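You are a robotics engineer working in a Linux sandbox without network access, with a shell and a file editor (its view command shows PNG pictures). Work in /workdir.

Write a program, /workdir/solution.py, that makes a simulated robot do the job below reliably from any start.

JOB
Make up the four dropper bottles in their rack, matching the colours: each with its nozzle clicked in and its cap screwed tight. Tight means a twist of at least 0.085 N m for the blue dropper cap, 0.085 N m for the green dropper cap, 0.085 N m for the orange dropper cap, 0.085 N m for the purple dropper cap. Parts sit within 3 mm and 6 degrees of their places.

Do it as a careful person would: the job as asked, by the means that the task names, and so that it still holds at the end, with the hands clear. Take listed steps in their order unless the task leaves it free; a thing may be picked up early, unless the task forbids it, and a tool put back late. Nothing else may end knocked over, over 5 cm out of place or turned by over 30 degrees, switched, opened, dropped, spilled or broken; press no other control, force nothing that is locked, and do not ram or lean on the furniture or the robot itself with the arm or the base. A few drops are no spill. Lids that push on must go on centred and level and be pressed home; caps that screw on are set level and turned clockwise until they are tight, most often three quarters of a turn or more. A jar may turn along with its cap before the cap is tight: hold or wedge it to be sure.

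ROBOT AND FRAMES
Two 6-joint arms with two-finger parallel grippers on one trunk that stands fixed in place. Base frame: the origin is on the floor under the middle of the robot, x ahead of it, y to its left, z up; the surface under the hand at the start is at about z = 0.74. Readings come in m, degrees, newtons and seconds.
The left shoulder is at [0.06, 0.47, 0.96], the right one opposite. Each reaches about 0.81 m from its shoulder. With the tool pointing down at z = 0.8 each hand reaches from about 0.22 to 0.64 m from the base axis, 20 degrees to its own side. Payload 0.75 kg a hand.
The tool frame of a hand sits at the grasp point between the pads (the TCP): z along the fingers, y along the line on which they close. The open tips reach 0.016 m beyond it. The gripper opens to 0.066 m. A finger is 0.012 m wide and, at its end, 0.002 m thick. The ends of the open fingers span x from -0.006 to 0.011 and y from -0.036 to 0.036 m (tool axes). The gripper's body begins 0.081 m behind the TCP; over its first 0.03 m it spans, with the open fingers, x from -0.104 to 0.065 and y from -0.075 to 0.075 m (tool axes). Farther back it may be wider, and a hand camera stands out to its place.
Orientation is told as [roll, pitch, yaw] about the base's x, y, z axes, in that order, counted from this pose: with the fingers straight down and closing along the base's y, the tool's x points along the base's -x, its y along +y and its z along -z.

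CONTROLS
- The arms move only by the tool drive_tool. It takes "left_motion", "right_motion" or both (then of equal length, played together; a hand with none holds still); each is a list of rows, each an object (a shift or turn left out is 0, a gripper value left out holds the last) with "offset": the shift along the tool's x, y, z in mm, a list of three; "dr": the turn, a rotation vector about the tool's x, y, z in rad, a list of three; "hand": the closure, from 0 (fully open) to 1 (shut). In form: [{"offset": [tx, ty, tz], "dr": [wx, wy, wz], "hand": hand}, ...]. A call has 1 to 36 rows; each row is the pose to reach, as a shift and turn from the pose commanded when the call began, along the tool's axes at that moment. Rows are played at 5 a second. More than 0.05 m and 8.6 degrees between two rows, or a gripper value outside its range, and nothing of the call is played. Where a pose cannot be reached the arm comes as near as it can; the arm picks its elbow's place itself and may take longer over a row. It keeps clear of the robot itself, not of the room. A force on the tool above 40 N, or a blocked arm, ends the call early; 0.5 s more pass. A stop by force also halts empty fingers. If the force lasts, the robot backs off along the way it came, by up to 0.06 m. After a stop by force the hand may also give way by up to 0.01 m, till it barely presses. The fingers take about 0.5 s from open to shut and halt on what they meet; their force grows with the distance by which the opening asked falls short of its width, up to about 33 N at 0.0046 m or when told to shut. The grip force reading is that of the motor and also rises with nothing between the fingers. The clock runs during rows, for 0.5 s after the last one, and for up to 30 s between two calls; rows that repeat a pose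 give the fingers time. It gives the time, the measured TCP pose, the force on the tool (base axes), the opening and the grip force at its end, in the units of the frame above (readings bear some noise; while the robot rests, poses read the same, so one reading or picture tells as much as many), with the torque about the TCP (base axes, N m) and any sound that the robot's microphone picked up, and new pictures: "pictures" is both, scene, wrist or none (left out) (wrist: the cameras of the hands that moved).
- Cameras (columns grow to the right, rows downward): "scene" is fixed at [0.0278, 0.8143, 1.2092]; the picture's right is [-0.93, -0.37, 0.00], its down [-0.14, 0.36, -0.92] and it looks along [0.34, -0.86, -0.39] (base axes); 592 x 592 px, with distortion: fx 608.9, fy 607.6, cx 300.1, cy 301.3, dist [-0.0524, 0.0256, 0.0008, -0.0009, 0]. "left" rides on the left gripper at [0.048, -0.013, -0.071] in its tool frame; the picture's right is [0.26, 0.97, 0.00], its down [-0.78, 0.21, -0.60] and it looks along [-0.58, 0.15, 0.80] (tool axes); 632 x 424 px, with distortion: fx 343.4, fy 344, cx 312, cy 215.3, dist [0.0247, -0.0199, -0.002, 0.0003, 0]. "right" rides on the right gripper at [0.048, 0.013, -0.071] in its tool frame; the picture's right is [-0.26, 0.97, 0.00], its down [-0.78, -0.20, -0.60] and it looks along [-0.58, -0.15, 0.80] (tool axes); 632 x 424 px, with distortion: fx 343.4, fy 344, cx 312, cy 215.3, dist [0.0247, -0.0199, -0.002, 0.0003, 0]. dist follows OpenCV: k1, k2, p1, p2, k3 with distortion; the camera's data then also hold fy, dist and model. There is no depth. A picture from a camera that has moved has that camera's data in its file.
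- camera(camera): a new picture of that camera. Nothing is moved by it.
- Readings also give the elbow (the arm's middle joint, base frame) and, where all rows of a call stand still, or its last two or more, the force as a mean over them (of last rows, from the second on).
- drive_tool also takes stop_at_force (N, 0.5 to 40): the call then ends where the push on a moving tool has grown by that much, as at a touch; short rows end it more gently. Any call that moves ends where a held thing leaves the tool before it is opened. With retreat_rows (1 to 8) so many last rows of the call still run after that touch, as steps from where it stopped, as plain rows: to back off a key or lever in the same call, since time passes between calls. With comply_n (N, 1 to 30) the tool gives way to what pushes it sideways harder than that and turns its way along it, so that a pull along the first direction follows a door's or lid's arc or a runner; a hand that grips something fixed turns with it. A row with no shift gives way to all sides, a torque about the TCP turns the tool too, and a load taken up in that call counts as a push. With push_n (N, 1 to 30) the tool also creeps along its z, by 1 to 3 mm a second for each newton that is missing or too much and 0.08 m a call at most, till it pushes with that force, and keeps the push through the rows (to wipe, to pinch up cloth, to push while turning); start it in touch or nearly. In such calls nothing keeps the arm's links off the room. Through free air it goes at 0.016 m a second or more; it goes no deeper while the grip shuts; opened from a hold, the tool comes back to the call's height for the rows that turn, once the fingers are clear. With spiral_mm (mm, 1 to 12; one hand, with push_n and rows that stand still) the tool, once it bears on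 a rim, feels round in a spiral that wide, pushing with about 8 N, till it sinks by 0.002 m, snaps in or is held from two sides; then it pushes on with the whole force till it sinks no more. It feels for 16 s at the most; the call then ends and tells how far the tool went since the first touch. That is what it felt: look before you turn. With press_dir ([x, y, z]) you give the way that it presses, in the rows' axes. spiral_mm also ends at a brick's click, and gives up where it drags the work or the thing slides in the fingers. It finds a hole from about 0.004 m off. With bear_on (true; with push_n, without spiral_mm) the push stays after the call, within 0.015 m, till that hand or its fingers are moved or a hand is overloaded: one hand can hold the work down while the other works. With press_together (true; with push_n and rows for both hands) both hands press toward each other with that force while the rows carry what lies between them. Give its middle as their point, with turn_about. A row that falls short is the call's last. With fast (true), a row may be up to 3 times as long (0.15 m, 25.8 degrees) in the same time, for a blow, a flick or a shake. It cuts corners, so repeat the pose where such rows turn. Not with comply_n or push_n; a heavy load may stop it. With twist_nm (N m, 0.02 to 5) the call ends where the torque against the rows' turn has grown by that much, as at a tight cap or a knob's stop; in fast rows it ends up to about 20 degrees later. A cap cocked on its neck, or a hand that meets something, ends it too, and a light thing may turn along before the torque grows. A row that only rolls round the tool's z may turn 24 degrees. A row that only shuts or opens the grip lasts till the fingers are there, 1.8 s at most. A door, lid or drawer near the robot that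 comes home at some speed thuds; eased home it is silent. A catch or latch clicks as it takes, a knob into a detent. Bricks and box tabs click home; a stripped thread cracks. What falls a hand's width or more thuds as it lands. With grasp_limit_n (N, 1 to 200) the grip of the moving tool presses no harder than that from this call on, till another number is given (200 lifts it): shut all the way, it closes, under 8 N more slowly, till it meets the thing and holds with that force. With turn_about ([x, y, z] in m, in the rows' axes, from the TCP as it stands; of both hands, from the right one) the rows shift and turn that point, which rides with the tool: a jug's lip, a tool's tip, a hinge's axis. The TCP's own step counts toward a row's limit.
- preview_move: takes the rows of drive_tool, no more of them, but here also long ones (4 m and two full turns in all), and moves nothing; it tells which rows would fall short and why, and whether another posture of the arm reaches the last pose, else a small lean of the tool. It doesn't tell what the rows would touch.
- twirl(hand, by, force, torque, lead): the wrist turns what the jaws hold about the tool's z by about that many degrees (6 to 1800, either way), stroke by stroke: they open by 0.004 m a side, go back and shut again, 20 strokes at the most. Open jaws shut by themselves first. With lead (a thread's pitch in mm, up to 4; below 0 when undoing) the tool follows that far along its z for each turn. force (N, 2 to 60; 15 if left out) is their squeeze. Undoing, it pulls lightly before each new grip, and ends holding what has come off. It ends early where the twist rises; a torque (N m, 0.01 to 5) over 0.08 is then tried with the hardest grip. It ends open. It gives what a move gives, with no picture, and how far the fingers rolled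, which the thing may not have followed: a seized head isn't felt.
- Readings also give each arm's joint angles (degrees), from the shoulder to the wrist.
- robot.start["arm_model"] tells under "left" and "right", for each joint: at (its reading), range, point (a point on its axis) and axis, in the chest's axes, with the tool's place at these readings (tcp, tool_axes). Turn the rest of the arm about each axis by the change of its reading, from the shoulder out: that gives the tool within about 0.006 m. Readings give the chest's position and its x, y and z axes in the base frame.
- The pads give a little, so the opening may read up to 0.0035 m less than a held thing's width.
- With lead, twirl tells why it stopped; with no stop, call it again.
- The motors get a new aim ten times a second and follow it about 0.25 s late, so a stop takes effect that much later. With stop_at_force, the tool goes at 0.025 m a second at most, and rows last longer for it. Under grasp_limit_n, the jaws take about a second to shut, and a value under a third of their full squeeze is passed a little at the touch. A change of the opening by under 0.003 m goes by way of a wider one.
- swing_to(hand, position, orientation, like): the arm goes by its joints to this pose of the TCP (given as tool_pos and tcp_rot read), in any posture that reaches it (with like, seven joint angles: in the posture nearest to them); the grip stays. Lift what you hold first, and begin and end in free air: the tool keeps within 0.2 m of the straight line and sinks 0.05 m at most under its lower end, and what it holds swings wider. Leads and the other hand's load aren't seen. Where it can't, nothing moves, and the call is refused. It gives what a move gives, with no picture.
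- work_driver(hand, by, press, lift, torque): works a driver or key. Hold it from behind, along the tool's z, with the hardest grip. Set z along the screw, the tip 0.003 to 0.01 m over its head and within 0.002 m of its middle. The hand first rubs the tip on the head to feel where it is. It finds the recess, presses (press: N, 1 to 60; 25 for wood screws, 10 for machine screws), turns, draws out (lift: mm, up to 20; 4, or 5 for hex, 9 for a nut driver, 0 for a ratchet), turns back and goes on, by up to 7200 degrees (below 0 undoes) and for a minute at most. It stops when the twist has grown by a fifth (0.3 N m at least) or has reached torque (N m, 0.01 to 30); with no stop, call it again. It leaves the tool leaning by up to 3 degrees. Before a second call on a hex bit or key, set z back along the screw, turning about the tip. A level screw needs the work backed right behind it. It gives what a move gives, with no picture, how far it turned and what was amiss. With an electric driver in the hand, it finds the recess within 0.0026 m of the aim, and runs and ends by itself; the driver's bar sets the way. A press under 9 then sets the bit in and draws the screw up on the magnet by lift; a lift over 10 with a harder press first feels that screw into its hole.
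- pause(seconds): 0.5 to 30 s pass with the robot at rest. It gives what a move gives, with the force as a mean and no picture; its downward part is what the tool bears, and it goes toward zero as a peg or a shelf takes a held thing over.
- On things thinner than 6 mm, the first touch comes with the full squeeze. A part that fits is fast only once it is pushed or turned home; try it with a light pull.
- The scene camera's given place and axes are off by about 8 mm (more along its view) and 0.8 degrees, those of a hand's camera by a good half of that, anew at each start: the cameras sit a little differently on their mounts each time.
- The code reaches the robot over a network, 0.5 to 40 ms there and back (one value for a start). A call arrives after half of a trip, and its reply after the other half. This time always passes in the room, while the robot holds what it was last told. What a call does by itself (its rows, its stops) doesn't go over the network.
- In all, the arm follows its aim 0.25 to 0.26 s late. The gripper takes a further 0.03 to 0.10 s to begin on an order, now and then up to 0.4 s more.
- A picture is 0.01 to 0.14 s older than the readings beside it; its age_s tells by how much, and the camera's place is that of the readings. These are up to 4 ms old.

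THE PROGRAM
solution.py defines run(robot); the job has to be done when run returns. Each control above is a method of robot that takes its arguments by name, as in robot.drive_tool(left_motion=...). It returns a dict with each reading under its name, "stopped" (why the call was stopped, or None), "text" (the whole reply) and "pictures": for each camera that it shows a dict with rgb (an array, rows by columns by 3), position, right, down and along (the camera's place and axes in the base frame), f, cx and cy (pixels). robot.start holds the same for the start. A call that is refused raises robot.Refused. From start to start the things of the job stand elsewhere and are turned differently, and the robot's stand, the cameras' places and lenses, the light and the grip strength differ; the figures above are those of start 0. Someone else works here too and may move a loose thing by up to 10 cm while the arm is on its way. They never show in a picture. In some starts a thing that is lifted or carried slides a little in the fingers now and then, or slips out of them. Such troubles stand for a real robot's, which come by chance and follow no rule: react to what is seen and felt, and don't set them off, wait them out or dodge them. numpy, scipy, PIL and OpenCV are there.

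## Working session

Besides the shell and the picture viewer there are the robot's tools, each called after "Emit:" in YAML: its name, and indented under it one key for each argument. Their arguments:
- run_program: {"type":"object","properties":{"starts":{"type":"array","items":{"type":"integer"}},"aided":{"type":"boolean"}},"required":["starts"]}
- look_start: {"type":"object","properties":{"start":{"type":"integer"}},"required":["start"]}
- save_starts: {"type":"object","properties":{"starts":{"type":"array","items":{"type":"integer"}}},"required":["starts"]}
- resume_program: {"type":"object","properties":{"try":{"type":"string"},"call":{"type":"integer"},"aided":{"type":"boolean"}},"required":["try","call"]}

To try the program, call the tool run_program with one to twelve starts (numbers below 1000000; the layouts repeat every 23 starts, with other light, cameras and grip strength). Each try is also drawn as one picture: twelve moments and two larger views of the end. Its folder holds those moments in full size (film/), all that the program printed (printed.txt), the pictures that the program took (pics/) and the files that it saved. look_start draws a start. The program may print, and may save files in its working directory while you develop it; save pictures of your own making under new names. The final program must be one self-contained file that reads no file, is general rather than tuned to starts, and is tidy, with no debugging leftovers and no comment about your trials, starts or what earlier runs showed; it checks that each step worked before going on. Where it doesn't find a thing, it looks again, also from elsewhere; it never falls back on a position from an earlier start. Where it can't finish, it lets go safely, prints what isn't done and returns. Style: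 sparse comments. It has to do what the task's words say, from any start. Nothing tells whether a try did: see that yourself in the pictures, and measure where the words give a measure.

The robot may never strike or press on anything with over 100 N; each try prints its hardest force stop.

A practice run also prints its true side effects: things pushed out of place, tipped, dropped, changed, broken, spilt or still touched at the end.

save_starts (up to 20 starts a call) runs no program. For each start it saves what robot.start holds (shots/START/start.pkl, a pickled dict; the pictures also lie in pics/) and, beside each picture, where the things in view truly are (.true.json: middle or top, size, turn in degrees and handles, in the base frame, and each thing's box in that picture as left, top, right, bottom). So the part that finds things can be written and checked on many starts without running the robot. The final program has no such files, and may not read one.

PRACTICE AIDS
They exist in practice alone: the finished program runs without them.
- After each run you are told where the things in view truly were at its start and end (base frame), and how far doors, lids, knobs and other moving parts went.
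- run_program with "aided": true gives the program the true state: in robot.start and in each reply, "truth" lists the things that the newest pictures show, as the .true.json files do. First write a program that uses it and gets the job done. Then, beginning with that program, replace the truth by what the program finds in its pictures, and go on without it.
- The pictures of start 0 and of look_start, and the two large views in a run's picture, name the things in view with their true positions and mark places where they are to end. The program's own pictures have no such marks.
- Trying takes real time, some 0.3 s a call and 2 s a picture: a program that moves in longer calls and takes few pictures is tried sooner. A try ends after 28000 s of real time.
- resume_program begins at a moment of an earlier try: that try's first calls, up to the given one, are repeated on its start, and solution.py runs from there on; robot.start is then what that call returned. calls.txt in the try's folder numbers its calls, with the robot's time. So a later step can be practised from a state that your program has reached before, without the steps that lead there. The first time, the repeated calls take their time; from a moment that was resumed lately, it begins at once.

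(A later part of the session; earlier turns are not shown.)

```bash
cd /workdir && cmp solution.py old/final_a.py && wc -l solution.py && cat src/k_work.py
```

```text
1876 solution.py


SQUEEZE = {'bottle': 24, 'nozzle': 28, 'cap': 24}
CLEAR = {'bottle': 0.028, 'nozzle': 0.025, 'cap': 0.038}
GIRTH = {'bottle': (0.025, 0.033), 'nozzle': (0.007, 0.016), 'cap': (0.0165, 0.024)}
COLLAR = 0.0122


class Handler(Scout):
    """Picks parts up and puts them down."""

    def holds(self, arm):
        return arm.handle is not None and GIRTH[arm.handle][0] < arm.width < GIRTH[arm.handle][1]

    def check_grip(self, arm, part):
        if not self.holds(arm):
            raise Fault('the %s is not in the fingers' % part.name)

    def hover(self, arm, q):
        """The view from just short of a grip."""
        p, R = arm.pose(q)
        self.travel(arm, arm.solve(p - BACK * R[:, 2], R, q, 4 * DEG))
        return self.look(arm)

    def close_on(self, arm, part, grip, pose):
        p, R = holding(grip, pose, arm.pose(arm.target)[1][:, 1])
        if attitude(pose[1]) == 0:
            p = p + 0.005 * self.world.off_rim(pose[0], R[:, 1] * (arm.width / 2 + 0.006))
        elif part.kind == 'cap':
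            p = p + min(0.005, self.world.over_rim(p + hand(arm.width).skin @ R.T)) * UP
        arm.settle(p - 0.014 * R[:, 2], R, PADS, 0.0015, 0.002, 4)
        arm.move(p - 0.002 * R[:, 2], R)
        arm.settle(p, R, PADS, 0.0009, 0.001, 6)
        arm.handle = grip.handle
        if part.kind == 'nozzle':
            self.pinch(arm, attitude(pose[1]))
        arm.grip(0, SQUEEZE[grip.handle])
        self.check_grip(arm, part)

    def pinch(self, arm, stands):
        """Shut gently on a nozzle. Squeezed at the edge of its collar, a standing one would shoot out: go higher then."""
        if stands == 0:
            arm.plunge(0.002, 2.5)
        arm.grip(0, 5)
        for _ in range(2):
            self.note('pinch', None, arm.width, None, None, None)
            if stands == 1 and arm.width > COLLAR:
                p, R = arm.pose()
                arm.grip(OPENING['nozzle'])
                arm.settle(p + 0.0015 * UP, R, PADS, 0.0007, 0.0006, 6)
                arm.grip(0, 5)

    def entrust(self, arm, part, pose):
        """From now on the part rides with this hand."""
        p, R = arm.pose()
        if part.arm:
            part.arm.held = None
        part.p, part.axis, part.arm, arm.held = (pose[0] - p) @ R * [1, 0, 1], unit(pose[1] @ R * [1, 0, 1]), arm, part
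        part.placed = False
        self.note('gripped', part, part.p, part.axis, 0, None)

    def release(self, arm):
        part, width = arm.held, OPENING[arm.handle]
        if part:
            part.p, part.axis = part.pose()
            part.arm = arm.held = None
        arm.relax()
        arm.grip(width)
        arm.handle = None
        self.back_off(arm)

    def lift(self, arm, by=LIFT * UP):
        """Go clear in a straight line, or else up from the shoulder."""
        try:
            arm.shift(by)
        except Fault:
            arm.follow(np.linspace(arm.q, arm.q - [0, 5 * DEG, 0, 0, 0, 0], 5)[1:])

    def back_off(self, arm):
        self.lift(arm, -BACK * arm.pose()[1][:, 2])

    def pick(self, arm, part, grip, q):
        """Pick a part up. Returns False if it turns out to lie elsewhere."""
        self.free_hand(arm, OPENING[grip.handle])
        view, before = self.hover(arm, q), part.pose()
        p, axis, score = fit_resting(part, [view], *before)
        if part.kind != 'bottle' and attitude(axis):
            flipped = fit_resting(part, [view], before[0], -before[1])
            p, axis, score = flipped if flipped[2] > score + 0.1 else (p, axis, score)
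        self.note('hover', part, p, axis, score, view)
        if score < 0.55:
            if part.placed:
                raise Fault('the %s is not where it was' % part.name)
            part.lost = True
            self.spot([view], [part])
            return False
        part.p, part.axis = p, axis
        if norm(p - before[0]) > 0.01 or axis @ before[1] < np.cos(12 * DEG):
            return False
        self.close_on(arm, part, grip, (p, axis))
        self.entrust(arm, part, (p, axis))
        self.lift(arm)
        return True

    def weigh_up(self, arm, view):
        """Measure how the held part sits in the fingers. Returns whether that is still much as it was."""
        part, before = arm.held, arm.held.axis
        self.check_grip(arm, part)

        def fit(turn, slide):
            p, axis = PADS + ry(turn) @ (part.p + slide * part.axis - PADS), ry(turn) @ part.axis
            return part.fit([view], view.tcp + view.tool @ p, view.tool @ axis, [.001, .0004, .001, .02, .04, .02], view.tool)

        p, axis, score = fit(0, 0)
        if score < 0.6:
            other = max((fit(turn * DEG, slide) for turn in range(-90, 91, 15) for slide in (-0.006, 0, 0.006)), key=lambda f: f[2])
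            if other[2] > score + 0.12:
                p, axis, score = other
        self.note('held', part, p, axis, score, view)
        if score < 0.25:
            raise Fault('the %s is not seen in the fingers' % part.name)
        part.p, part.axis = (p - view.tcp) @ view.tool, axis @ view.tool
        return part.axis @ before > np.cos(10 * DEG)

    def above(self, arm, pose, height):
        """The tool pose that holds the part over a pose."""
        return holding((arm.held.p, arm.held.axis), (pose[0] + height * UP, pose[1]), arm.pose(arm.target)[1][:, 1])

    def viewpoint(self, arm, pose, mark):
        """Joint angles that hold the part a little over a pose, with the marked points in sight."""
        part, views = arm.held, []
        stance = Planner(self.world, part).stance(arm, Grip(part.p, part.axis, arm.handle), pose)
        if stance:
            (p, R), gap = arm.pose(stance[1]), self.world.room(arm)
            for up, ahead, aside in itertools.product((0, .01, .025, .04), (0, .012, .025, .04, .055, -.025), (0, -.02, .02, -.04, .04)):
                offset = aside * R[:, 1] - ahead * np.cross(UP, R[:, 1])
                at = p + (CLEAR[part.kind] + up) * UP + offset
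                way = [arm.solve(at - share * offset, R, stance[1], 2 * DEG) for share in (0, 0.5)]
                if all(q is not None for q in way) and gap(way[0]) > 0.006 and gap(way[1]) > 0.002:
                    views.append((self.world.in_sight(arm, way[0], mark).mean() - 4 * norm(at - p), way[0]))
        if not views:
            raise Fault('no room to put down the ' + part.name)
        return max(views, key=lambda view: view[0])[1]

    def bring(self, arm, pose, mark):
        """Carry the held part to over a pose and see how it sits. Returns that view."""
        for _ in range(3):
            self.travel(arm, self.viewpoint(arm, pose, mark))
            view = self.look(arm)
            if self.weigh_up(arm, view):
                return view
        raise Fault('the %s keeps slipping' % arm.held.name)

    def go_over(self, arm, pose, height):
        """Bring the held part to a height over a pose, crossing high up."""
        part = arm.held
        arm.move(*self.above(arm, pose, max(height + 0.008, part.pose()[0][2] - pose[0][2] - 0.003)))
        arm.settle(*self.above(arm, pose, height), part.p - part.axis * part.height / 2)

    def set_down(self, arm, pose):
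        part = arm.held
        self.bring(arm, pose, pose[0][None])
        self.go_over(arm, pose, 0.004)
        arm.plunge(0.01)
        self.release(arm)
        part.p, part.axis = np.r_[part.p[:2], pose[0][2]], pose[1]

    def put_away(self, arm):
        """Set the held part down on the nearest free spot: as it is seen in the fingers, else by feel."""
        part = arm.held
        planner = Planner(self.world, part)
        spots = planner.spots()
        with contextlib.suppress(Fault):
            self.weigh_up(arm, self.look(arm))
            for axis, spot in itertools.product([UP] + attitudes(part.kind, True), spots):
                pose = spot + UP * part.depth(axis), axis
                if planner.stance(arm, Grip(part.p, part.axis, arm.handle), pose):
                    return self.set_down(arm, pose)
        drop, room = 0.015 + part.height + 0.03 * part.capped, self.world.room(arm, OPENING[arm.handle], planner.things)
        for spot, tilt in itertools.product(spots, (0, 20, 40)):
            way = [arm.solve(spot + (0.022 + up) * UP, tool(arm.facing(spot), tilt * DEG)) for up in (drop, drop / 2, 0)]
            if self.holds(arm) and all(q is not None and room(q) > 0.005 for q in way):
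                self.travel(arm, way[0])
                return arm.sink(drop)

    def let_go(self):
        """After a fault: put down what is held, free both hands and draw them back."""
        for arm in sorted(self.arms, key=lambda arm: arm.held is not None):
            with contextlib.suppress(Fault):
                if arm.held and self.holds(arm):
                    arm.relax()
                    self.lift(arm)
                    self.put_away(arm)
            with contextlib.suppress(Fault):
                if arm.held:
                    arm.held.lost = True
                if arm.handle:
                    self.release(arm)
                elif self.world.room(arm)(arm.q) < 0.015:
                    arm.relax()
                    self.back_off(arm)
                self.park(arm)


# The roll joint's give in N m per radian; its torque (of which friction takes up to 0.05 N m) that is enough, and plenty.
ROLL_STIFFNESS, TIGHT, PLENTY = 8.5, 0.16, 0.26


class Job(Handler):
    """Makes up the bottles."""

    def sight_rack(self, view, ring):
        """Measure the rack by its rings, unless the one that matters is hidden and no other shows."""
        rack = self.world.rack
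        for _ in range(2):
            rings = {colour: ring_rays(view, colour, well(rack, colour)) for colour in HUES}
            if sum(map(len, rings.values())) < 10:
                if self.world.in_sight(view.arm, view.q, ring).mean() > 0.55:
                    raise Fault('the rack is not where it was')
                return
            rack = fit_rack([(view, rings)], rack)
        self.note('rack', None, rack, ring_misses(view, rings, rack), [len(r) for r in rings.values()], view)
        self.world.set_rack(rack)

    def sight_bottle(self, view, bottle):
        """Measure a bottle that stands in its well."""
        home = self.world.home(bottle)
        p, _, score = bottle.fit([view], np.r_[bottle.p[:2], home[2]], UP, [.005, .005, .0012, .01, .01, .01])
        self.note('home', bottle, p, UP, score, view)
        if score < 0.45 or norm(p - home) > 0.007:
            raise Fault('the %s is not in its well' % bottle.name)
        bottle.p, bottle.axis = p, UP

    def approach(self, arm):
        """Carry the held part to over its place. Returns that place as seen from there."""
        part, world = arm.held, self.world
        bottle = world.bottle_for(part)
        if part is bottle:
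            ring = well(world.rack, part.colour) + RING * circle(16)
            self.sight_rack(self.bring(arm, (world.home(part), UP), ring), ring)
            return world.home(part)
        mark = np.vstack([bottle.p + UP * z + 0.008 * circle(8) for z in (0.034, 0.05 if bottle.top else 0.034)])
        self.sight_bottle(self.bring(arm, (bottle.p + UP * SEAT[part.kind], UP), mark), bottle)
        return bottle.p + UP * SEAT[part.kind]

    def touch_down(self, arm, home, aim):
        """Lower the held part at an offset from its place. Returns the offset that it came to, and its height over that place."""
        part = arm.held
        rim, rest = RIM[part.kind], REST[part.kind]
        reach = (home - arm.shoulder) * [1, 1, 0]
        slant = (arm.shoulder[2] - home[2]) * reach / (reach @ reach)
        over = lambda: part.pose()[0][2] - home[2]
        self.go_over(arm, (home + aim + slant * 0.004, UP), rim + 0.003)
        self.check_grip(arm, part)
        p, axis = part.pose()
        landing = (p - axis * part.height / 2 - home - slant * (over() - rim + 0.001)) * [1, 1, 0]
        if not arm.plunge(over() - rim + 0.004):
            arm.relax()
            if rim - rest > 0.005:
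                with contextlib.suppress(Blocked):
                    arm.settle(*self.above(arm, (home + landing + slant * 0.003, UP), rest + 0.003), part.p, 0.001, 0.002, 4)
            arm.plunge(0.01)
        self.note('felt', part, *part.pose(), over(), None)
        return landing, over()

    def insert(self, arm, below, seats=lambda: True):
        """Touch down where the opening most likely is, until the held part gets below a height and seats. Returns where."""
        play = PLAY[arm.held.kind]
        spots = 0.45 * play * np.mgrid[-9:10, -9:10, :1].reshape(3, -1).T
        near = lambda offsets: 1 / (1 + ((offsets / play) ** 2).sum(-1) ** 2)
        odds = np.ones(len(spots))
        for spread in (1.4, 2, 2.6):
            home, limit = self.approach(arm), below
            for _ in range(7):
                landing, height = self.touch_down(arm, home, spots[np.argmax(near(spots[:, None] - spots) @ (odds * near(spots / spread)))])
                if height < limit:
                    if seats():
                        return home + landing
                    limit = height - 0.001
                odds *= 1 - 0.9 * near(spots - landing)
            self.lift(arm, 0.03 * UP)
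        raise Fault('the %s does not go in' % arm.held.name)

    def seat_bottle(self, arm, bottle):
        if bottle.capped and not bottle.tight:
            self.tighten(arm, bottle)
        self.insert(arm, 0.007)
        self.release(arm)
        self.sight_bottle(self.look(arm), bottle)
        bottle.placed = True

    def seat_nozzle(self, arm, nozzle):
        bottle, self.sounds = self.world.bottle_for(nozzle), ''

        def clicks():
            for force in range(6, min(17 + 4 * nozzle.faults, 25), 2):
                if 'snap' not in self.sounds:
                    arm.press(force)
            self.note('press %d' % force, nozzle, *nozzle.pose(), nozzle.pose()[0][2] - bottle.p[2] - SEAT['nozzle'], None)
            return 'snap' in self.sounds

        try:
            self.insert(arm, 0.01, clicks)
        finally:
            if 'snap' in self.sounds:
                bottle.take_on(nozzle)
        self.release(arm)
        self.sight_bottle(self.look(arm), bottle)

    def seat_cap(self, arm, cap):
        """Set a cap on and run it down its thread, stroke by stroke."""
        bottle, middle = self.world.bottle_for(cap), self.insert(arm, 0.007)
        middle[2], jaws = cap.pose()[0][2] - 0.001, bearing(arm.pose()[1][:, 1])
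        grip = cap.p * [1, 0, 1], unit(cap.axis * [1, 0, 1]) if abs(lean_of(cap.axis)) > 3 * DEG else -UP
        room = self.world.room(arm, 0.032, [part for part in self.world.standing() if part is not bottle])
        step, spans = 7.5 * DEG, []

        def pose(k, back=0.):
            p, R = holding(grip, (middle, UP), heading(jaws + k * step))
            return p - back * R[:, 2], R

        for way in (-1, 1):
            k, before = 0, arm.q
            while (q := arm.solve(*pose(k + way), before, 3 * DEG)) is not None and abs(q - before).max() < 20 * DEG:
                if room(q) < 0.003 or arm.solve(*pose(k + way, BACK), q, 3 * DEG) is None:
                    break
                k, before = k + way, q
            spans.append(k)
        bottle.take_on(cap)
        k, turned = 0, 0
        while turned < min(420 * DEG / step, 12 * (spans[1] - spans[0])):
            if k == spans[0]:
                arm.relax()
                arm.grip(0.032)
                arm.follow(arm.through(map(pose, range(k, spans[1] + 1))))
                k = spans[1]
                arm.settle(*pose(k), grip[0], 0.001, 0.0015, 5)
                arm.grip(0, SQUEEZE['cap'])
            self.check_grip(arm, cap)
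            stroke = range(k - 1, max(k - 4, spans[0]) - 1, -1)
            arm.press(4, list(map(pose, stroke)))
            k, turned = stroke[-1], turned + len(stroke)
            self.note('turn', cap, arm.pose()[0] + arm.pose()[1] @ grip[0], UP, 0, None)
        self.release(arm)
        self.sight_bottle(self.look(arm), bottle)

    def join_in(self, arm, bottle, grip, q):
        """Grip a bottle that the other hand holds. Returns its pose as this arm sees it."""
        view, model = self.hover(arm, q), bottle if grip.handle == 'cap' else Part('bottle', bottle.colour)
        depth = 0.005 if model is bottle else 0.0004  # From the side, things in the room behind may pass for the label's edges.
        p, axis, score = model.fit([view], *bottle.pose(), [.005, .005, depth, .04, .04, .04], view.axes, 0.01)
        self.note('join', bottle, p, axis, score, view)
        self.check_grip(bottle.arm, bottle)
        if score < 0.2 and model is not bottle:
            self.world.cap_came_off(bottle)
        if score < 0.4:
            raise Fault('the %s is not seen in the other hand' % bottle.name)
        self.close_on(arm, bottle, grip, (p, axis))
        return p, axis

    def tighten(self, arm, bottle):
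        """A bottle spins in its well, so the other hand holds it beside the rack for the last twist."""
        holder, planner = self.world.other(arm), Planner(self.world, bottle)
        grips = [in_hand(bottle, lean_of(bottle.axis) / DEG + more) for more in (0, 3, -3)]
        there, side, to_hold, to_twist = planner.meeting(arm, grips[0])
        homeward = min(grips, key=lambda grip: (planner.stance(arm, grip, (self.world.home(bottle), UP)) or [np.inf])[0])
        self.travel(arm, there)
        if not self.weigh_up(arm, self.look(arm)):
            raise Fault('the %s has slipped in the fingers' % bottle.name)
        holder.grip(OPENING['bottle'])
        self.entrust(holder, bottle, self.join_in(holder, bottle, side, to_hold))
        self.release(arm)
        self.join_in(arm, bottle, in_hand(bottle, 0), to_twist)
        self.twist(arm, bottle)
        self.release(arm)
        self.entrust(arm, bottle, self.join_in(arm, bottle, homeward, there))
        self.release(holder)
        self.park(holder)

    def twist(self, arm, bottle):
        """Roll the hand clockwise until the cap resists enough. Beyond that the pads slip, which spares the thread."""
        start, roll, loads = arm.target, np.eye(6)[5] * 8 * DEG, [0.] * 3
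        for _ in range(9):
            for k in range(1, 13):
                arm.follow([start + k * roll])
                self.check_grip(arm, bottle)
                self.check_grip(bottle.arm, bottle)
                loads.append((ROLL_STIFFNESS * (arm.aim - arm.q)[5] - arm.torque @ arm.pose()[1][:, 2]) / 2)
                self.note('twist', bottle, arm.torque @ arm.pose()[1][:, 2], loads[-1], 0, None)
                if np.median(loads[-4:]) > TIGHT and min(loads[-4:]) > 0.7 * TIGHT or np.mean(loads[-2:]) > PLENTY:
                    bottle.tight = True
                    return
            arm.relax()
            arm.grip(0.032)
            arm.follow([start])
            if np.median(loads[-12:]) > 0.7 * TIGHT:
                bottle.arm.grip(0)
            arm.grip(0, 200 if np.median(loads[-12:]) > 0.7 * TIGHT else SQUEEZE['cap'])
        raise Fault('the %s does not get tight' % bottle.top.name)

    def fetch(self, part, direct=True):
        """One carry of a part, to its place or to somewhere on the way; or else of a part that hems it in."""
        if part.lost:
            self.find(part)
        near = [other for other in self.world.standing() if not other.placed and not other.lost and 0 < norm(other.p - part.p) < 0.09]
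        near.sort(key=lambda other: norm(other.p - part.p))
        for part, direct, bold in [(part, direct, False)] + [(other, False, False) for other in near] + [(part, direct, True)]:
            if plan := Planner(self.world, part).plan(direct, bold):
                break
        else:
            raise Fault('no way to take hold of a part')
        arm, grip, q, pose = plan
        if self.pick(arm, part, grip, q):
            if pose is None:
                getattr(self, 'seat_' + part.kind)(arm, part)
            else:
                self.set_down(arm, pose)

    def next_steps(self):
        """The parts to work on, best first. Far wells go first, since the hand leans over the nearer ones."""
        world, steps = self.world, []
        for bottle in world.bottles:
            stage = 0 if not bottle.placed else 1 if not bottle.top else 2 if not bottle.capped else 3 if not bottle.tight else 4
            if stage < 4:
                part = world.parts[('bottle', 'nozzle', 'cap', 'bottle')[stage], bottle.colour]
                home = world.home(part)
                steps.append(((part.faults // 2, stage, -norm(home - self.nearer(home if part.lost else part.p).shoulder)), part))
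        return [part for _, part in sorted(steps, key=lambda step: step[0]) if part.faults < 6 and part.tries < 25]

    def attempt(self, part, direct=True):
        part.tries += 1
        try:
            self.fetch(part, direct)
        except Exception as fault:
            print('Trying again: %s.' % fault)
            self.note('fault', None, fault, None, None, None)
            part.faults += 1
            self.let_go()
            with contextlib.suppress(Fault):
                self.take_stock()

    def work(self):
        self.survey()
        for part in self.world.standing():
            for _ in range(4):
                if part.kind != 'bottle' and not part.placed and part.p is not None and Planner(self.world, part).shut_in():
                    self.attempt(part, direct=False)
        self.finish()

    def finish(self):
        while steps := self.next_steps():
            self.attempt(steps[0])
            if not self.next_steps():
                self.take_stock()

    def undone(self):
        return [text % bottle.colour for bottle in self.world.bottles for text, done in (
            ('the %s bottle is not in its well', bottle.placed), ('the %s nozzle is not clicked in', bottle.top),
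            ('the %s cap is not screwed tight', bottle.tight)) if not done]
```

```bash
cd /workdir && cat src/b_arm.py && cat dev/dbg.py && cat rec.py && cat src/l_run.py && cat dev/g3.py
```

```text
# For each joint: sag and friction, each as a fixed angle and an angle per metre of lever.
LAG = np.array([[0, 0, .08, 0], [.19, 2.68, .06, 1.62], [-.22, .75, .31, .63], [.04, 5.07, .22, 1.57], [-.02, 2.03, .2, 2.46],
                [0, 0, .19, 0]]) * DEG
STIFFNESS = np.array([43., 265., 250., 25., 80., 25.])
LIGHT = np.array([1, 0, 0, 1, 1, 1])
# The share of its friction that a joint shows in very small steps.
CREEP = np.array([1.2, 1, 1, .6, .6, 1])


def lag(q, way):
    """How far the motors' aims must lie beyond joints that travel in these directions."""
    heights = np.array([0.6 * c[1][2] + 0.4 * c[2][2] for c in map(chain, q + 1e-5 * np.eye(7, 6))])
    lever = (heights[:6] - heights[6]) / 1e-5
    return LAG[:, 0] + LAG[:, 1] * lever + way * (LAG[:, 2] + LAG[:, 3] * abs(lever))


class Arm:
    """One arm: calibrated kinematics, and motion that allows for sag and joint friction."""

    def __init__(self, job, name):
        self.job, self.name = job, name
        start = job.robot.start
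        model, chest = start['arm_model'][name], np.array(start['chest position'])
        self.side = 1 if name == 'left' else -1
        self.signs = np.array([-self.side, 1, 1, -self.side, 1, -self.side])
        self.shoulder = chest + model['point'][1]
        pic, axes = start['pictures'][name], np.array(model['tool_axes'])
        self.mount_p = axes @ (pic['position'] - chest - model['tcp'])
        self.mount_R = rot(rotvec(axes @ np.c_[pic['right'], pic['down'], pic['along']]))
        self.set_errors(np.zeros(17))
        self.rest = np.array([self.side * 15, -25, 110, 0, 92, 0]) * DEG
        self.read(start)
        self.way, self.trim, self.push = np.zeros((3, 6))
        self.target, self.aim, self.synced = self.q, self.q, False
        self.closure, self.held, self.handle, self.casts = 0., None, None, []

    def set_errors(self, e):
        """Joint zeros, shift and tilt of the arm's foot, shift and turn of the camera."""
        self.errors, self.zero = e, e[:6]
        self.foot_p, self.foot_R = self.shoulder + e[6:9], rot([e[9], e[10], 0])
        self.cam_p, self.cam_R = self.mount_p + e[11:14], self.mount_R @ rot(e[14:17])

    def joints_at(self, p, R, joints):
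        """Joint angles finer than their readings."""
        q = unchain(p - self.shoulder, R)
        q = flip(q) if q is not None and joints[4] < 0 else q
        return q if q is not None and abs(q - joints).max() < DEG else joints

    def read(self, reply):
        n = self.name
        R = Rotation.from_euler('xyz', reply[n + '_tcp_rot'], degrees=True).as_matrix() @ TOOL_DOWN
        joints = np.array(reply[n + '_joint angles'])[[0, 1, 3, 4, 5, 6]] * self.signs * DEG
        self.q = self.joints_at(reply[n + '_tool_pos'], R, joints)
        self.width = reply[n + '_grip_width']
        self.force, self.torque = np.array(reply[n + '_contact_force']), np.array(reply[n + '_wrist_torque'])

    def links(self, q):
        elbow, wrist, p, R = chain(q + self.zero)
        F = self.foot_R
        return self.foot_p + F @ elbow, self.foot_p + F @ wrist, self.foot_p + F @ p, F @ R

    def pose(self, q=None):
        return self.links(self.q if q is None else q)[2:]

    def camera(self, q):
        p, R = self.pose(q)
        return p + R @ self.cam_p, R @ self.cam_R

    def facing(self, p):
        return bearing(p - self.shoulder)

    def solve(self, p, R, near=None, slack=0.):
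        """Joint readings for a true pose, clear of limits and singular postures, or None."""
        q = unchain(self.foot_R.T @ (p - self.foot_p), self.foot_R.T @ R)
        if q is None:
            return None
        flipped = abs(q[3]) > np.pi / 2 if near is None else near[4] < 0
        q = (flip(q) if flipped else q) - self.zero
        return q if np.all(q > LOW - slack) and np.all(q < HIGH + slack) and abs(q[4]) > 14 * DEG - slack else None

    def jacobian(self, q):
        p, R = self.pose(q)
        moved = [self.pose(q + 1e-5 * d) for d in np.eye(6)]
        return np.array([np.r_[a - p, rotvec(B @ R.T)] for a, B in moved]).T / 1e-5

    def through(self, poses):
        """Joint path from the present target through poses that lie close together."""
        path = [self.solve(p, R, self.target, 4 * DEG) for p, R in poses]
        if any(q is None for q in path):
            raise Fault('out of reach of the %s arm' % self.name)
        return path

    def line(self, p, R):
        p0, R0 = self.pose(self.target)
        turn = rotvec(R0.T @ R)
        n = int(max(1, np.ceil(norm(p - p0) / 0.012), np.ceil(norm(turn) / (5 * DEG))))
        return self.through((p0 + (p - p0) * k / n, R0 @ rot(turn * k / n)) for k in range(1, n + 1))

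    def steer(self, aim):
        """Give the motors an aim by the joints. This also sets the commanded pose afresh; rows count from it."""
        _, _, p, R = chain(aim)
        reply = self.job.call('swing_to', hand=self.name, position=(p + self.shoulder).tolist(),
                              orientation=Rotation.from_matrix(R @ TOOL_DOWN).as_euler('xyz', degrees=True).tolist(),
                              like=np.insert(aim * self.signs / DEG, 2, 0.).tolist())
        self.aim, self.synced = aim, not reply['stopped']
        if reply['stopped']:
            self.target = self.q
            raise Fault('the %s arm stopped: %s' % (self.name, reply['stopped']))

    def swing(self, q):
        way = np.where(abs(q - self.q) > 0.5 * DEG, np.sign(q - self.q), 0)
        self.steer(q + lag(q, way))
        self.target, self.way = q, way
        self.trim, self.push = np.zeros((2, 6))

    def nudge(self, aim):
        """A small change of aim. By the joints it lands more truly than as a row."""
        try:
            self.steer(aim)
        except Refusal:
            self.send([aim])

    def glide(self, q, splits=2):
        """Swing, in shorter legs or as rows if the robot refuses."""
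        try:
            self.swing(q)
        except Refusal:
            if not splits:
                return self.follow(np.linspace(self.q, q, 4)[1:])
            self.glide((self.q + q) / 2, splits - 1)
            self.glide(q, splits - 1)

    def send(self, aims, **options):
        """Play motor aims as rows."""
        rows, todo = [self.aim], list(aims) + [aims[-1]]
        while todo:
            (_, _, a, A), (_, _, b, B) = chain(rows[-1]), chain(todo[0])
            if norm(b - a) > 0.04 or norm(rotvec(A.T @ B)) > 8 * DEG:
                todo.insert(0, (rows[-1] + todo[0]) / 2)
            else:
                rows.append(todo.pop(0))
        for first in range(1, len(rows), 36):
            _, _, p0, R0 = chain(self.aim)
            motion = [{'offset': (R0.T @ (p - p0) * 1000).tolist(), 'dr': rotvec(R0.T @ R).tolist(), 'hand': self.closure}
                      for _, _, p, R in map(chain, rows[first:first + 36])]
            reply = self.job.call('drive_tool', **{self.name + '_motion': motion}, **options)
            self.aim = rows[first:first + 36][-1]
            if reply['stopped'] or 'out of reach' in reply['text']:
                self.target, self.synced = self.q, False
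                raise Fault('the %s arm stopped: %s' % (self.name, reply['stopped'] or 'out of reach'))

    def follow(self, path):
        if not self.synced:
            self.swing(self.q)
        aims = []
        for q in path:
            way = np.where(abs(q - self.target) > 0.03 * DEG, np.sign(q - self.target), self.way)
            self.target, self.way, self.trim = q, way, self.trim * (way == self.way)
            aims.append(q + lag(q, way) + self.trim)
        self.push = np.zeros(6)
        self.send(aims)

    def move(self, p, R):
        self.follow(self.line(p, R))

    def press(self, force, poses=()):
        """Bear down from the shoulder, staying or going through poses. Joints at rest are left amid their friction, where they stick."""
        if poses:
            z = self.pose()[0][2]
            level, *path = self.through((np.r_[p[:2], z], R) for p, R in [self.pose(self.target)] + poses)
        else:
            level, *path = [np.r_[self.target[0], self.q[1], self.target[2:]]] * 2
        miss = (level - self.q) * [1, 1, 1, 1, 1, 0]
        self.trim = np.clip(self.trim * self.push.any() + 0.7 * miss * (abs(miss) > 0.05 * DEG), -1.5 * DEG, 1.5 * DEG)
        aims = []
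        for before, q in zip([level] + path, path):
            self.way = np.where(abs(q - before) > 0.04 * DEG, np.sign(q - before), [0, 1, 0, 0, 0, 0])
            self.target, self.push = q, -force * self.jacobian(q)[2] / STIFFNESS
            aims.append(q + lag(q, self.way) + self.trim + self.push)
        self.send(aims)

    def plunge(self, drop, force=3.5):
        """Go down by the shoulder until something bears the tool. Returns whether it did within the drop."""
        top = self.pose()[0][2]
        for _ in range(12):
            before = self.pose()[0][2]
            self.press(force)
            if top - self.pose()[0][2] > drop or before - self.pose()[0][2] < 0.0004:
                break
        return top - self.pose()[0][2] <= drop

    def relax(self):
        """Stop pressing and stay."""
        self.target, self.way, self.trim = self.q, np.zeros(6), np.zeros(6)
        self.follow([self.q])

    def shift(self, by):
        p, R = self.pose(self.target)
        self.move(p + by, R)

    def settle(self, p, R, point, across=0.0005, up=0.0012, tries=8):
        """Move to a pose, and correct it until a point of the tool is in its place. The elbow is too coarse for the last of that."""
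        self.move(p, R)
        goal = self.target
        for k in range(2 * tries + 1):
            a, A = self.pose()
            miss, leeway = p + R @ point - a - A @ point, 1 + (k / tries) ** 3
            coarse, high = k < 2 and (norm(miss[:2]) > 0.003 or norm(rotvec(R @ A.T)) > 1.2 * DEG), abs(miss[2]) > up * leeway
            if k == 2 * tries or self.force[2] > 15 or not coarse and not high and norm(miss[:2]) < across * leeway:
                break
            if coarse:
                step = goal - self.q
                step[abs(step) < np.array([.06, .08, .12, .2, .2, .4]) * DEG] = 0
            else:
                J, n = self.jacobian(self.q), 2 + high
                J, ease = (J[:3] + np.cross(J[3:].T, A @ point).T)[:n], np.diag([.1, high, 0, 1, 1, 0])
                step = ease @ J.T @ np.linalg.solve(J @ ease @ J.T + 1e-4 * np.eye(n), miss[:n])
                step[abs(step) < np.array([.02, 0, 0, .04, .04, 0]) * DEG] = 0
            way = np.where(step == 0, self.way * LIGHT, np.sign(step))
            taut = self.q + lag(self.q, way * CREEP)
            stored, self.way = np.clip(self.aim - taut, -DEG, DEG) * (way == self.way), way
            self.nudge(taut + stored + 0.9 * step)
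        self.target, self.trim = self.q, np.clip(self.aim - self.q - lag(self.q, self.way), -0.7 * DEG, 0.7 * DEG)
        if norm(miss) > 0.006:
            raise Blocked('the %s hand is held up' % self.name)

    def sink(self, drop):
        """Go straight down. Returns whether something stopped the tool."""
        p, R = self.pose(self.target)
        for depth in np.linspace(0, drop, int(drop / 0.003) + 2)[1:]:
            self.move(p - UP * depth, R)
            if depth - (p[2] - self.pose()[0][2]) > 0.004:
                self.relax()
                return True
        return False

    def grip(self, width, force=200):
        """Open to a width, or shut (width 0) with a limited force."""
        if not self.synced:
            self.swing(self.q)
        self.closure = float(np.clip(1 - width / 0.066, 0, 1))
        self.way, self.trim = self.way * LIGHT, self.trim * LIGHT
        self.send([np.where(LIGHT, self.aim, self.q + lag(self.q, 0))] * (1 if width else 3), grasp_limit_n=force)


import pickle, time, traceback
np.set_printoptions(precision=1,suppress=True,linewidth=200)
OUT=open('out.txt','w')
def P(*a): print(*a,file=OUT,flush=True)
def overlay(v,part,p,axis,size=240):
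    c=v.project(p); half=(part.height*0.7+0.012+0.01*bool(part.top))*v.K[0,0]/max(.03,(p-v.eye)@v.axes[:,2]); k=size/2/half
    im=cv2.warpAffine(v.rgb[...,::-1].copy(),np.array([[k,0,size/2-k*c[0]],[0,k,size/2-k*c[1]]]),(size,size),flags=cv2.INTER_CUBIC)
    im=((im/255.)**.7*255).astype(np.uint8)
    for col,pts,uv,n in part.outline(v,p,axis):
        s=v.sees(pts,0.0004,part); o=v.edges(col,uv,n,2)
        for u,nn,ss,oo in zip(uv,n,s,o):
            cv2.circle(im,tuple(int(x) for x in np.clip(((u-c)*k+size/2)*4,-9999,9999)),4,(0,255,255) if ss and abs(oo)<1 else (0,0,255) if ss else (255,255,0),-1,cv2.LINE_AA,2)
    return im
class DJob(Job):
    def __init__(s,robot):
        s.T={}; s.n=0; s.LOG=[]; s.PICS=[]; s.NOTES=[]; s.IMS=[]; s.truth(robot.start); s.r=robot.start; s.t0=time.time(); super().__init__(robot)
    def truth(s,r):
        for t in r.get('truth') or []: s.T[t['name'].replace(' dropper','')]=t
    def call(s,what,**kw):
        pre=[(a.aim.copy(),a.q.copy(),a.way.copy(),a.target.copy(),a.trim.copy(),a.push.copy()) for a in s.arms]
        try: r=super().call(what,**kw)
        except Exception as e: P('   !!',s.n,what,repr(e)[:200]); raise
        s.n+=1; s.r=r; s.truth(r)
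        s.LOG.append((what,kw,{k:v for k,v in r.items() if k not in('pictures','text','truth')},pre,[a.q.copy() for a in s.arms]))
        if r.get('stopped') or r.get('heard'): P('   !',s.n,what,r.get('stopped'),r.get('heard'))
        return r
    def look(s,arm):
        s.call('pause',seconds=0.5); pic=s.call('camera',camera=arm.name)['pictures'][arm.name]; s.PICS.append((s.n,arm.name,pic,arm.q.copy(),arm.width,dict(s.T),arm.errors.copy()))
        v=View(arm,pic,s.world.standing()); v.n=s.n; v.rgb=cv2.undistort(np.asarray(pic['rgb']),v.K,np.asarray(pic['dist'],float)); return v
    def note(s,what,part,p,axis,score,view):
        if what=='fault': P(s.n,'FAULT',type(p).__name__,p,'@',' < '.join(f.name for f in traceback.extract_tb(p.__traceback__)[::-1][:5])); return
        if what=='pinch': P(s.n,'pinch %.1f'%(p*1e3)); return
        s.NOTES.append((s.n,what,part and part.name,p,axis,score,dict(s.T)))
        if part is None: P(s.n,what,(p[:2]*1e3),'%.1f'%(p[2]/DEG),'rms %.2f'%np.sqrt(np.mean(axis**2)),score); return
        if what in('twist','turn'):
            c,b=s.T[part.colour+' cap'],s.T[part.colour+' bottle']
            P(s.n,what,'rel %d bot y%d t%d'%((c['yaw']-b['yaw']+180)%360-180,b['yaw'],b['tilt']),'dz %.0f'%((c['centre'][2]-b['centre'][2])*1e3),'T %.2f load %.2f'%(p,axis) if what=='twist' else p*1e3); return
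        t=s.T.get(part.name); a=part.arm
        d='' if not t or what=='gripped' else 'err %s t%d y%d'%((p-t['centre'])*1e3,t['tilt'],t['yaw'])
        loc=''
        if a: tp,R=a.pose(); lp,la=(p,axis) if what=='gripped' else ((p-tp)@R,axis@R); loc='%s loc %s lean %.0f/%.0f w %.1f F %.0f'%(a.name[0],lp*1e3,np.arctan2(-la[0],-la[2])/DEG,la[1]/DEG,a.width*1e3,a.force[2])
        if a and what[:5] in('press','felt'): loc='F %.0f'%a.force[2]
        if what in('over','felt') and part.kind!='bottle' or what[:5]=='press':
            b=s.T[part.colour+' bottle']; n=s.T[part.colour+(' nozzle' if part.kind=='cap' else ' bottle')]; loc='rel %s bt%d '%((np.array(t['centre'])-n['centre'])[:2]*1e3,b['tilt'])+loc
        P(s.n,what,part.name,'' if what=='gripped' else p*1e3,'%.2f'%score if view or what=='stock' else '%.1f'%(score*1e3),d,loc)
        if view:
            im=overlay(view,part,p,axis); cv2.putText(im,'%d %s %.2f'%(s.n,what,score),(3,14),0,.5,(0,255,0),1); s.IMS.append(im)
    def attempt(s,part,direct=True):
        super().attempt(part,direct); s.save('n%d'%s.n); P('--',s.n,part.name,'clock %.0f real %.0f'%(s.r.get('clock',0),time.time()-s.t0))
        if sum(p.faults for p in s.world.parts.values())>=MAXF: raise Fault('dev stop')
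    def survey(s):
        if s.world.rack is None:
            super().survey(); s.save('n%d'%s.n); P('--',s.n,'survey rms %.2f'%np.median(s.rms),'lost',[p.name for p in s.world.parts.values() if p.lost],'err',[(p.name,(p.p-s.T[p.name]['centre'])*1e3) for p in s.world.standing() if p.name in s.T and norm(p.p-s.T[p.name]['centre'])>.007],'odd',[(p.name,p.axis) for p in s.world.standing() if p.axis[2]<.9])
    def save(s,name):
        W=s.world; pickle.dump(dict(start={k:s.robot.start[k] for k in s.robot.start if k!='truth'},arms=[{k:v for k,v in a.__dict__.items() if k not in('job','held')} for a in s.arms],
            parts={k:{x:(y.kind if x=='top' and y else y) for x,y in p.__dict__.items() if x!='arm'} for k,p in W.parts.items()},ground=W.ground,rack=W.rack,n=s.n,T=s.T),open(name+'.pkl','wb')); P('saved',name,s.n)
    @classmethod
    def restore(cls,robot,file):
        S=pickle.load(open(file,'rb')); now=robot.start; robot.start=S['start']; s=cls(robot); s.n=S['n']; s.T=S['T']
        for a,d in zip(s.arms,S['arms']): a.__dict__.update(d)
        for k,d in S['parts'].items():
            p=s.world.parts[k]; p.__dict__.update({x:y for x,y in d.items() if x in('p','axis','lost','placed','tight')})
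            if d.get('top'): p.top=s.world.parts[d['top'],k[1]]
            if d.get('done') and k[0]=='bottle': p.placed=True
            elif d.get('done'): s.world.parts['bottle',k[1]].take_on(p)
        s.world.ground=S['ground']; s.world.set_rack(S['rack']); return s
    def dump(s):
        pickle.dump(dict(start=s.robot.start,pics=s.PICS,log=s.LOG,T=s.T,notes=s.NOTES),open('data.pkl','wb')); pickle.dump(s.IMS,open('ims.pkl','wb')); P('calls %d pics %d clock %.0f real %.0f cpu %.0f'%(s.n,len(s.PICS),s.r.get('clock',0),time.time()-s.t0,time.process_time()))
def begin(robot):
    if len(robot.start.get('pictures',{}))==3: return DJob(robot)
    return DJob.restore(robot,open('/workdir/resume.txt').read().strip())
MAXF=9
from off import *
import json
from mont import mont
def rebuild(run,last=135):
    run=glob.glob('runs/%s*'%run)[0]; st=pickle.load(open('shots/%s/start.pkl'%run.split('start')[-1],'rb'))
    job=types.SimpleNamespace(robot=types.SimpleNamespace(start=st)); A=[Arm(job,'left'),Arm(job,'right')]
    F={int(f.split('/')[-1].split('_')[0]):f for f in glob.glob(run+'/pics/*.png') if '/000_' not in f}
    def view(n,width=0.066,held=None):
        f=F[n]; pic={k:np.array(v) if isinstance(v,list) else v for k,v in json.load(open(f[:-3]+'json')).items()}; pic['rgb']=cv2.imread(f)[...,::-1].copy()
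        a=A['right' in f]; R=rot(rotvec(np.c_[pic['right'],pic['down'],pic['along']]))@a.mount_R.T
        q=unchain(pic['position']-R@a.mount_p-a.shoulder,R); a.q=flip(q) if abs(q[3])>np.pi/2+.3 else q; a.width=width; a.held=held
        v=View(a,pic); v.n=n; v.rgb=cv2.undistort(pic['rgb'],v.K,pic['dist'].astype(float)); return v
    V=[view(n) for n in sorted(F) if n<=last]
    rack,s=sight_rack(V,.07); rack,rms=calibrate(A,s,rack); print('rack',rack,'rms',np.median(rms))
    return A,view,rack


def run(robot):
    job = Job(robot)
    try:
        job.work()
    except Exception as fault:
        print('Stopping: %s.' % fault)
    job.let_go()
    undone = job.undone()
    print('Not done: %s.' % '; '.join(undone) if undone else 'All four bottles are made up.')
def run(robot):
    J=begin(robot)
    try:
        J.work(); J.let_go(); P('UNDONE',J.undone())
    except Exception: P(traceback.format_exc()[-620:])
    finally: J.dump()
```

```bash
cd /workdir && ls && ls -d */ | head -50 && cat cs.py pp.py && cat fin.py
```

```text
__pycache__
b0.py
cal1.py
cal2.py
cal3.py
carve.py
cl.py
cs.py
dev
e1.py
e2.py
e3.py
e4.py
ed.py
fin.py
fr1.py
ims.py
lg.py
mk.sh
mont.py
o.sh
off.py
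old
out.txt
pic.py
pics
plotl.py
pp.py
rec.py
resume.txt
runs
shots
sm.py
solution.py
src
start0
t1.py
t10.py
t11.py
t12.py
t13.py
t14.py
t15.py
t16.py
t17.py
t18.py
t19.py
t2.py
t20.py
t21.py
t22.py
t23.py
t24.py
t25.py
t26.py
t27.py
t28.py
t29.py
t3.py
t30.py
t31.py
t32.py
t33.py
t34.py
t35.py
t36.py
t37.py
t38.py
t39.py
t4.py
t40.py
t41.py
t42.py
t43.py
t44.py
t45.py
t46.py
t47.py
t48.py
t49.py
t5.py
t50.py
t51.py
t52.py
t53.py
t54.py
t55.py
t56.py
t57.py
t58.py
t59.py
t6.py
t60.py
t61.py
t62.py
t63.py
t64.py
t65.py
t66.py
t67.py
t68.py
t69.py
t7.py
t70.py
t71.py
t72.py
t73.py
t74.py
t75.py
t76.py
t77.py
t8.py
t9.py
tab.py
v
__pycache__/
dev/
old/
pics/
runs/
shots/
src/
start0/
v/
import sys,glob
run=glob.glob('runs/%s*'%sys.argv[1])[0]
P=sorted(int(f.split('/')[-1].split('_')[0]) for f in glob.glob(run+'/pics/*.png') if '/000_' not in f)
L=[l.split() for l in open(run+'/calls.txt') if l[0].isdigit()]; k=0; t0=0; a,b=map(int,sys.argv[2].split('-')); cur=0
for l in L:
    t=float(l[1])
    if l[3]=='camera':
        cur=P[k]; k+=1
        if a<=cur<=b: print('\npic',cur,'call',l[0],end=': ')
    elif a<=cur<=b: print('%s%.1f'%(l[3][0],t-t0),end=' ')
    t0=t
print()
import sys,glob,cv2
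from mont import mont
run=glob.glob('runs/%s*'%sys.argv[1])[0]; a,b=map(int,sys.argv[2].split('-')); ims=[]
for f in sorted(glob.glob(run+'/pics/*.png'),key=lambda f:int(f.split('/')[-1].split('_')[0])):
    n=int(f.split('/')[-1].split('_')[0])
    if a<=n<=b:
        im=cv2.imread(f); im=((im/255.)**.75*255).astype('uint8'); cv2.putText(im,f.split('/')[-1][:-4],(5,30),0,1,(0,255,0),2); ims.append(im)
mont(ims,'v/m.png',4 if len(ims)>9 else 3,0.6 if len(ims)>9 else .8)
import glob,re,ast
s=''.join(open(f).read() for f in sorted(glob.glob('/workdir/src/*.py')))
s=s.replace('''
    def note(self, *what):
        pass
''','')
s=''.join(l for l in s.splitlines(True) if 'self.note(' not in l)
s=s.replace("rack, self.rms = calibrate","rack = calibrate").replace("return rack + x[:3] * 0.01, rms","return rack + x[:3] * 0.01").replace(" Returns that pose and each view's miss."," Returns that pose.")
s=re.sub(r'\n{4,}','\n\n\n',s); ast.parse(s); open('/workdir/solution.py','w').write(s); print(len(s.splitlines()),'lines')
```

```bash
cd /workdir && R=$(ls -d runs/048_start6121*) && ls $R && sed -n 1,5p $R/calls.txt && sed -n 1385,1440p $R/calls.txt | cut -c1-200 && cat $R/printed.txt; ls $R/pics | tail -50 | head -100 | tr '\n' ' '
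```

```text
calls.txt
film
film.png
pics
printed.txt
solution.py
1 1.4 s swing_to
2 2.8 s swing_to
3 4.2 s swing_to
4 5.6 s swing_to
5 6.6 s swing_to
1385 1505.5 s pause
1386 1505.5 s camera
1387 1506.8 s drive_tool
1388 1507.9 s drive_tool
1389 1508.8 s drive_tool
1390 1509.6 s swing_to
1391 1510.3 s swing_to
1392 1511.0 s swing_to
1393 1512.9 s drive_tool
1394 1513.8 s drive_tool
1395 1514.8 s drive_tool
1396 1515.7 s drive_tool
1397 1516.8 s drive_tool
1398 1517.9 s drive_tool
1399 1518.8 s drive_tool
1400 1519.7 s drive_tool
1401 1520.6 s drive_tool
1402 1521.5 s drive_tool
1403 1522.6 s drive_tool
1404 1523.5 s drive_tool
1405 1524.7 s drive_tool
1406 1525.6 s drive_tool
1407 1526.5 s drive_tool
1408 1530.4 s drive_tool
1409 1531.7 s drive_tool
1410 1532.8 s drive_tool
1411 1533.7 s drive_tool
1412 1535.3 s drive_tool
1413 1536.3 s drive_tool
1414 1537.7 s drive_tool
1415 1539.3 s drive_tool
1416 1540.7 s drive_tool
1417 1542.3 s drive_tool
1418 1543.3 s drive_tool
1419 1544.4 s drive_tool
1420 1545.9 s drive_tool
1421 1547.3 s swing_to
1422 1548.7 s swing_to
1423 1549.6 s drive_tool
1424 1551.3 s drive_tool
1425 1552.3 s pause
1426 1552.4 s camera
1427 1554.8 s swing_to
1428 1556.3 s swing_to
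1429 1557.8 s swing_to
1430 1558.7 s swing_to
1431 1559.7 s pause
1432 1559.7 s camera
1433 1561.7 s drive_tool
1434 1562.8 s drive_tool
1435 1563.5 s swing_to
1436 1564.2 s swing_to
1437 1565.0 s swing_to
1438 1565.7 s swing_to
1439 1566.4 s swing_to
1440 1567.3 s drive_tool
Trying again: the green bottle is not seen in the other hand.
Trying again: the green bottle is not in the fingers.
Trying again: the left arm stopped: stopped in row 2 (left hand): the held thing left the tool; the commanded pose is now the measured one.
Trying again: the left arm stopped: stopped in row 2 (left hand): the held thing left the tool; the commanded pose is now the measured one.
All four bottles are made up.
457_right.json 457_right.png 468_right.json 468_right.png 484_left.json 484_left.png 495_left.json 495_left.png 511_left.json 511_left.png 517_right.json 517_right.png 528_right.json 528_right.png 546_right.json 546_right.png 551_right.json 551_right.png 559_right.json 559_right.png 578_left.json 578_left.png 589_left.json 589_left.png 648_left.json 648_left.png 654_right.json 654_right.png 663_right.json 663_right.png 679_left.json 679_left.png 695_left.json 695_left.png 786_left.json 786_left.png 792_right.json 792_right.png 803_right.json 803_right.png 818_right.json 818_right.png 827_right.json 827_right.png 931_right.json 931_right.png 937_left.json 937_left.png 946_left.json 946_left.png 
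```

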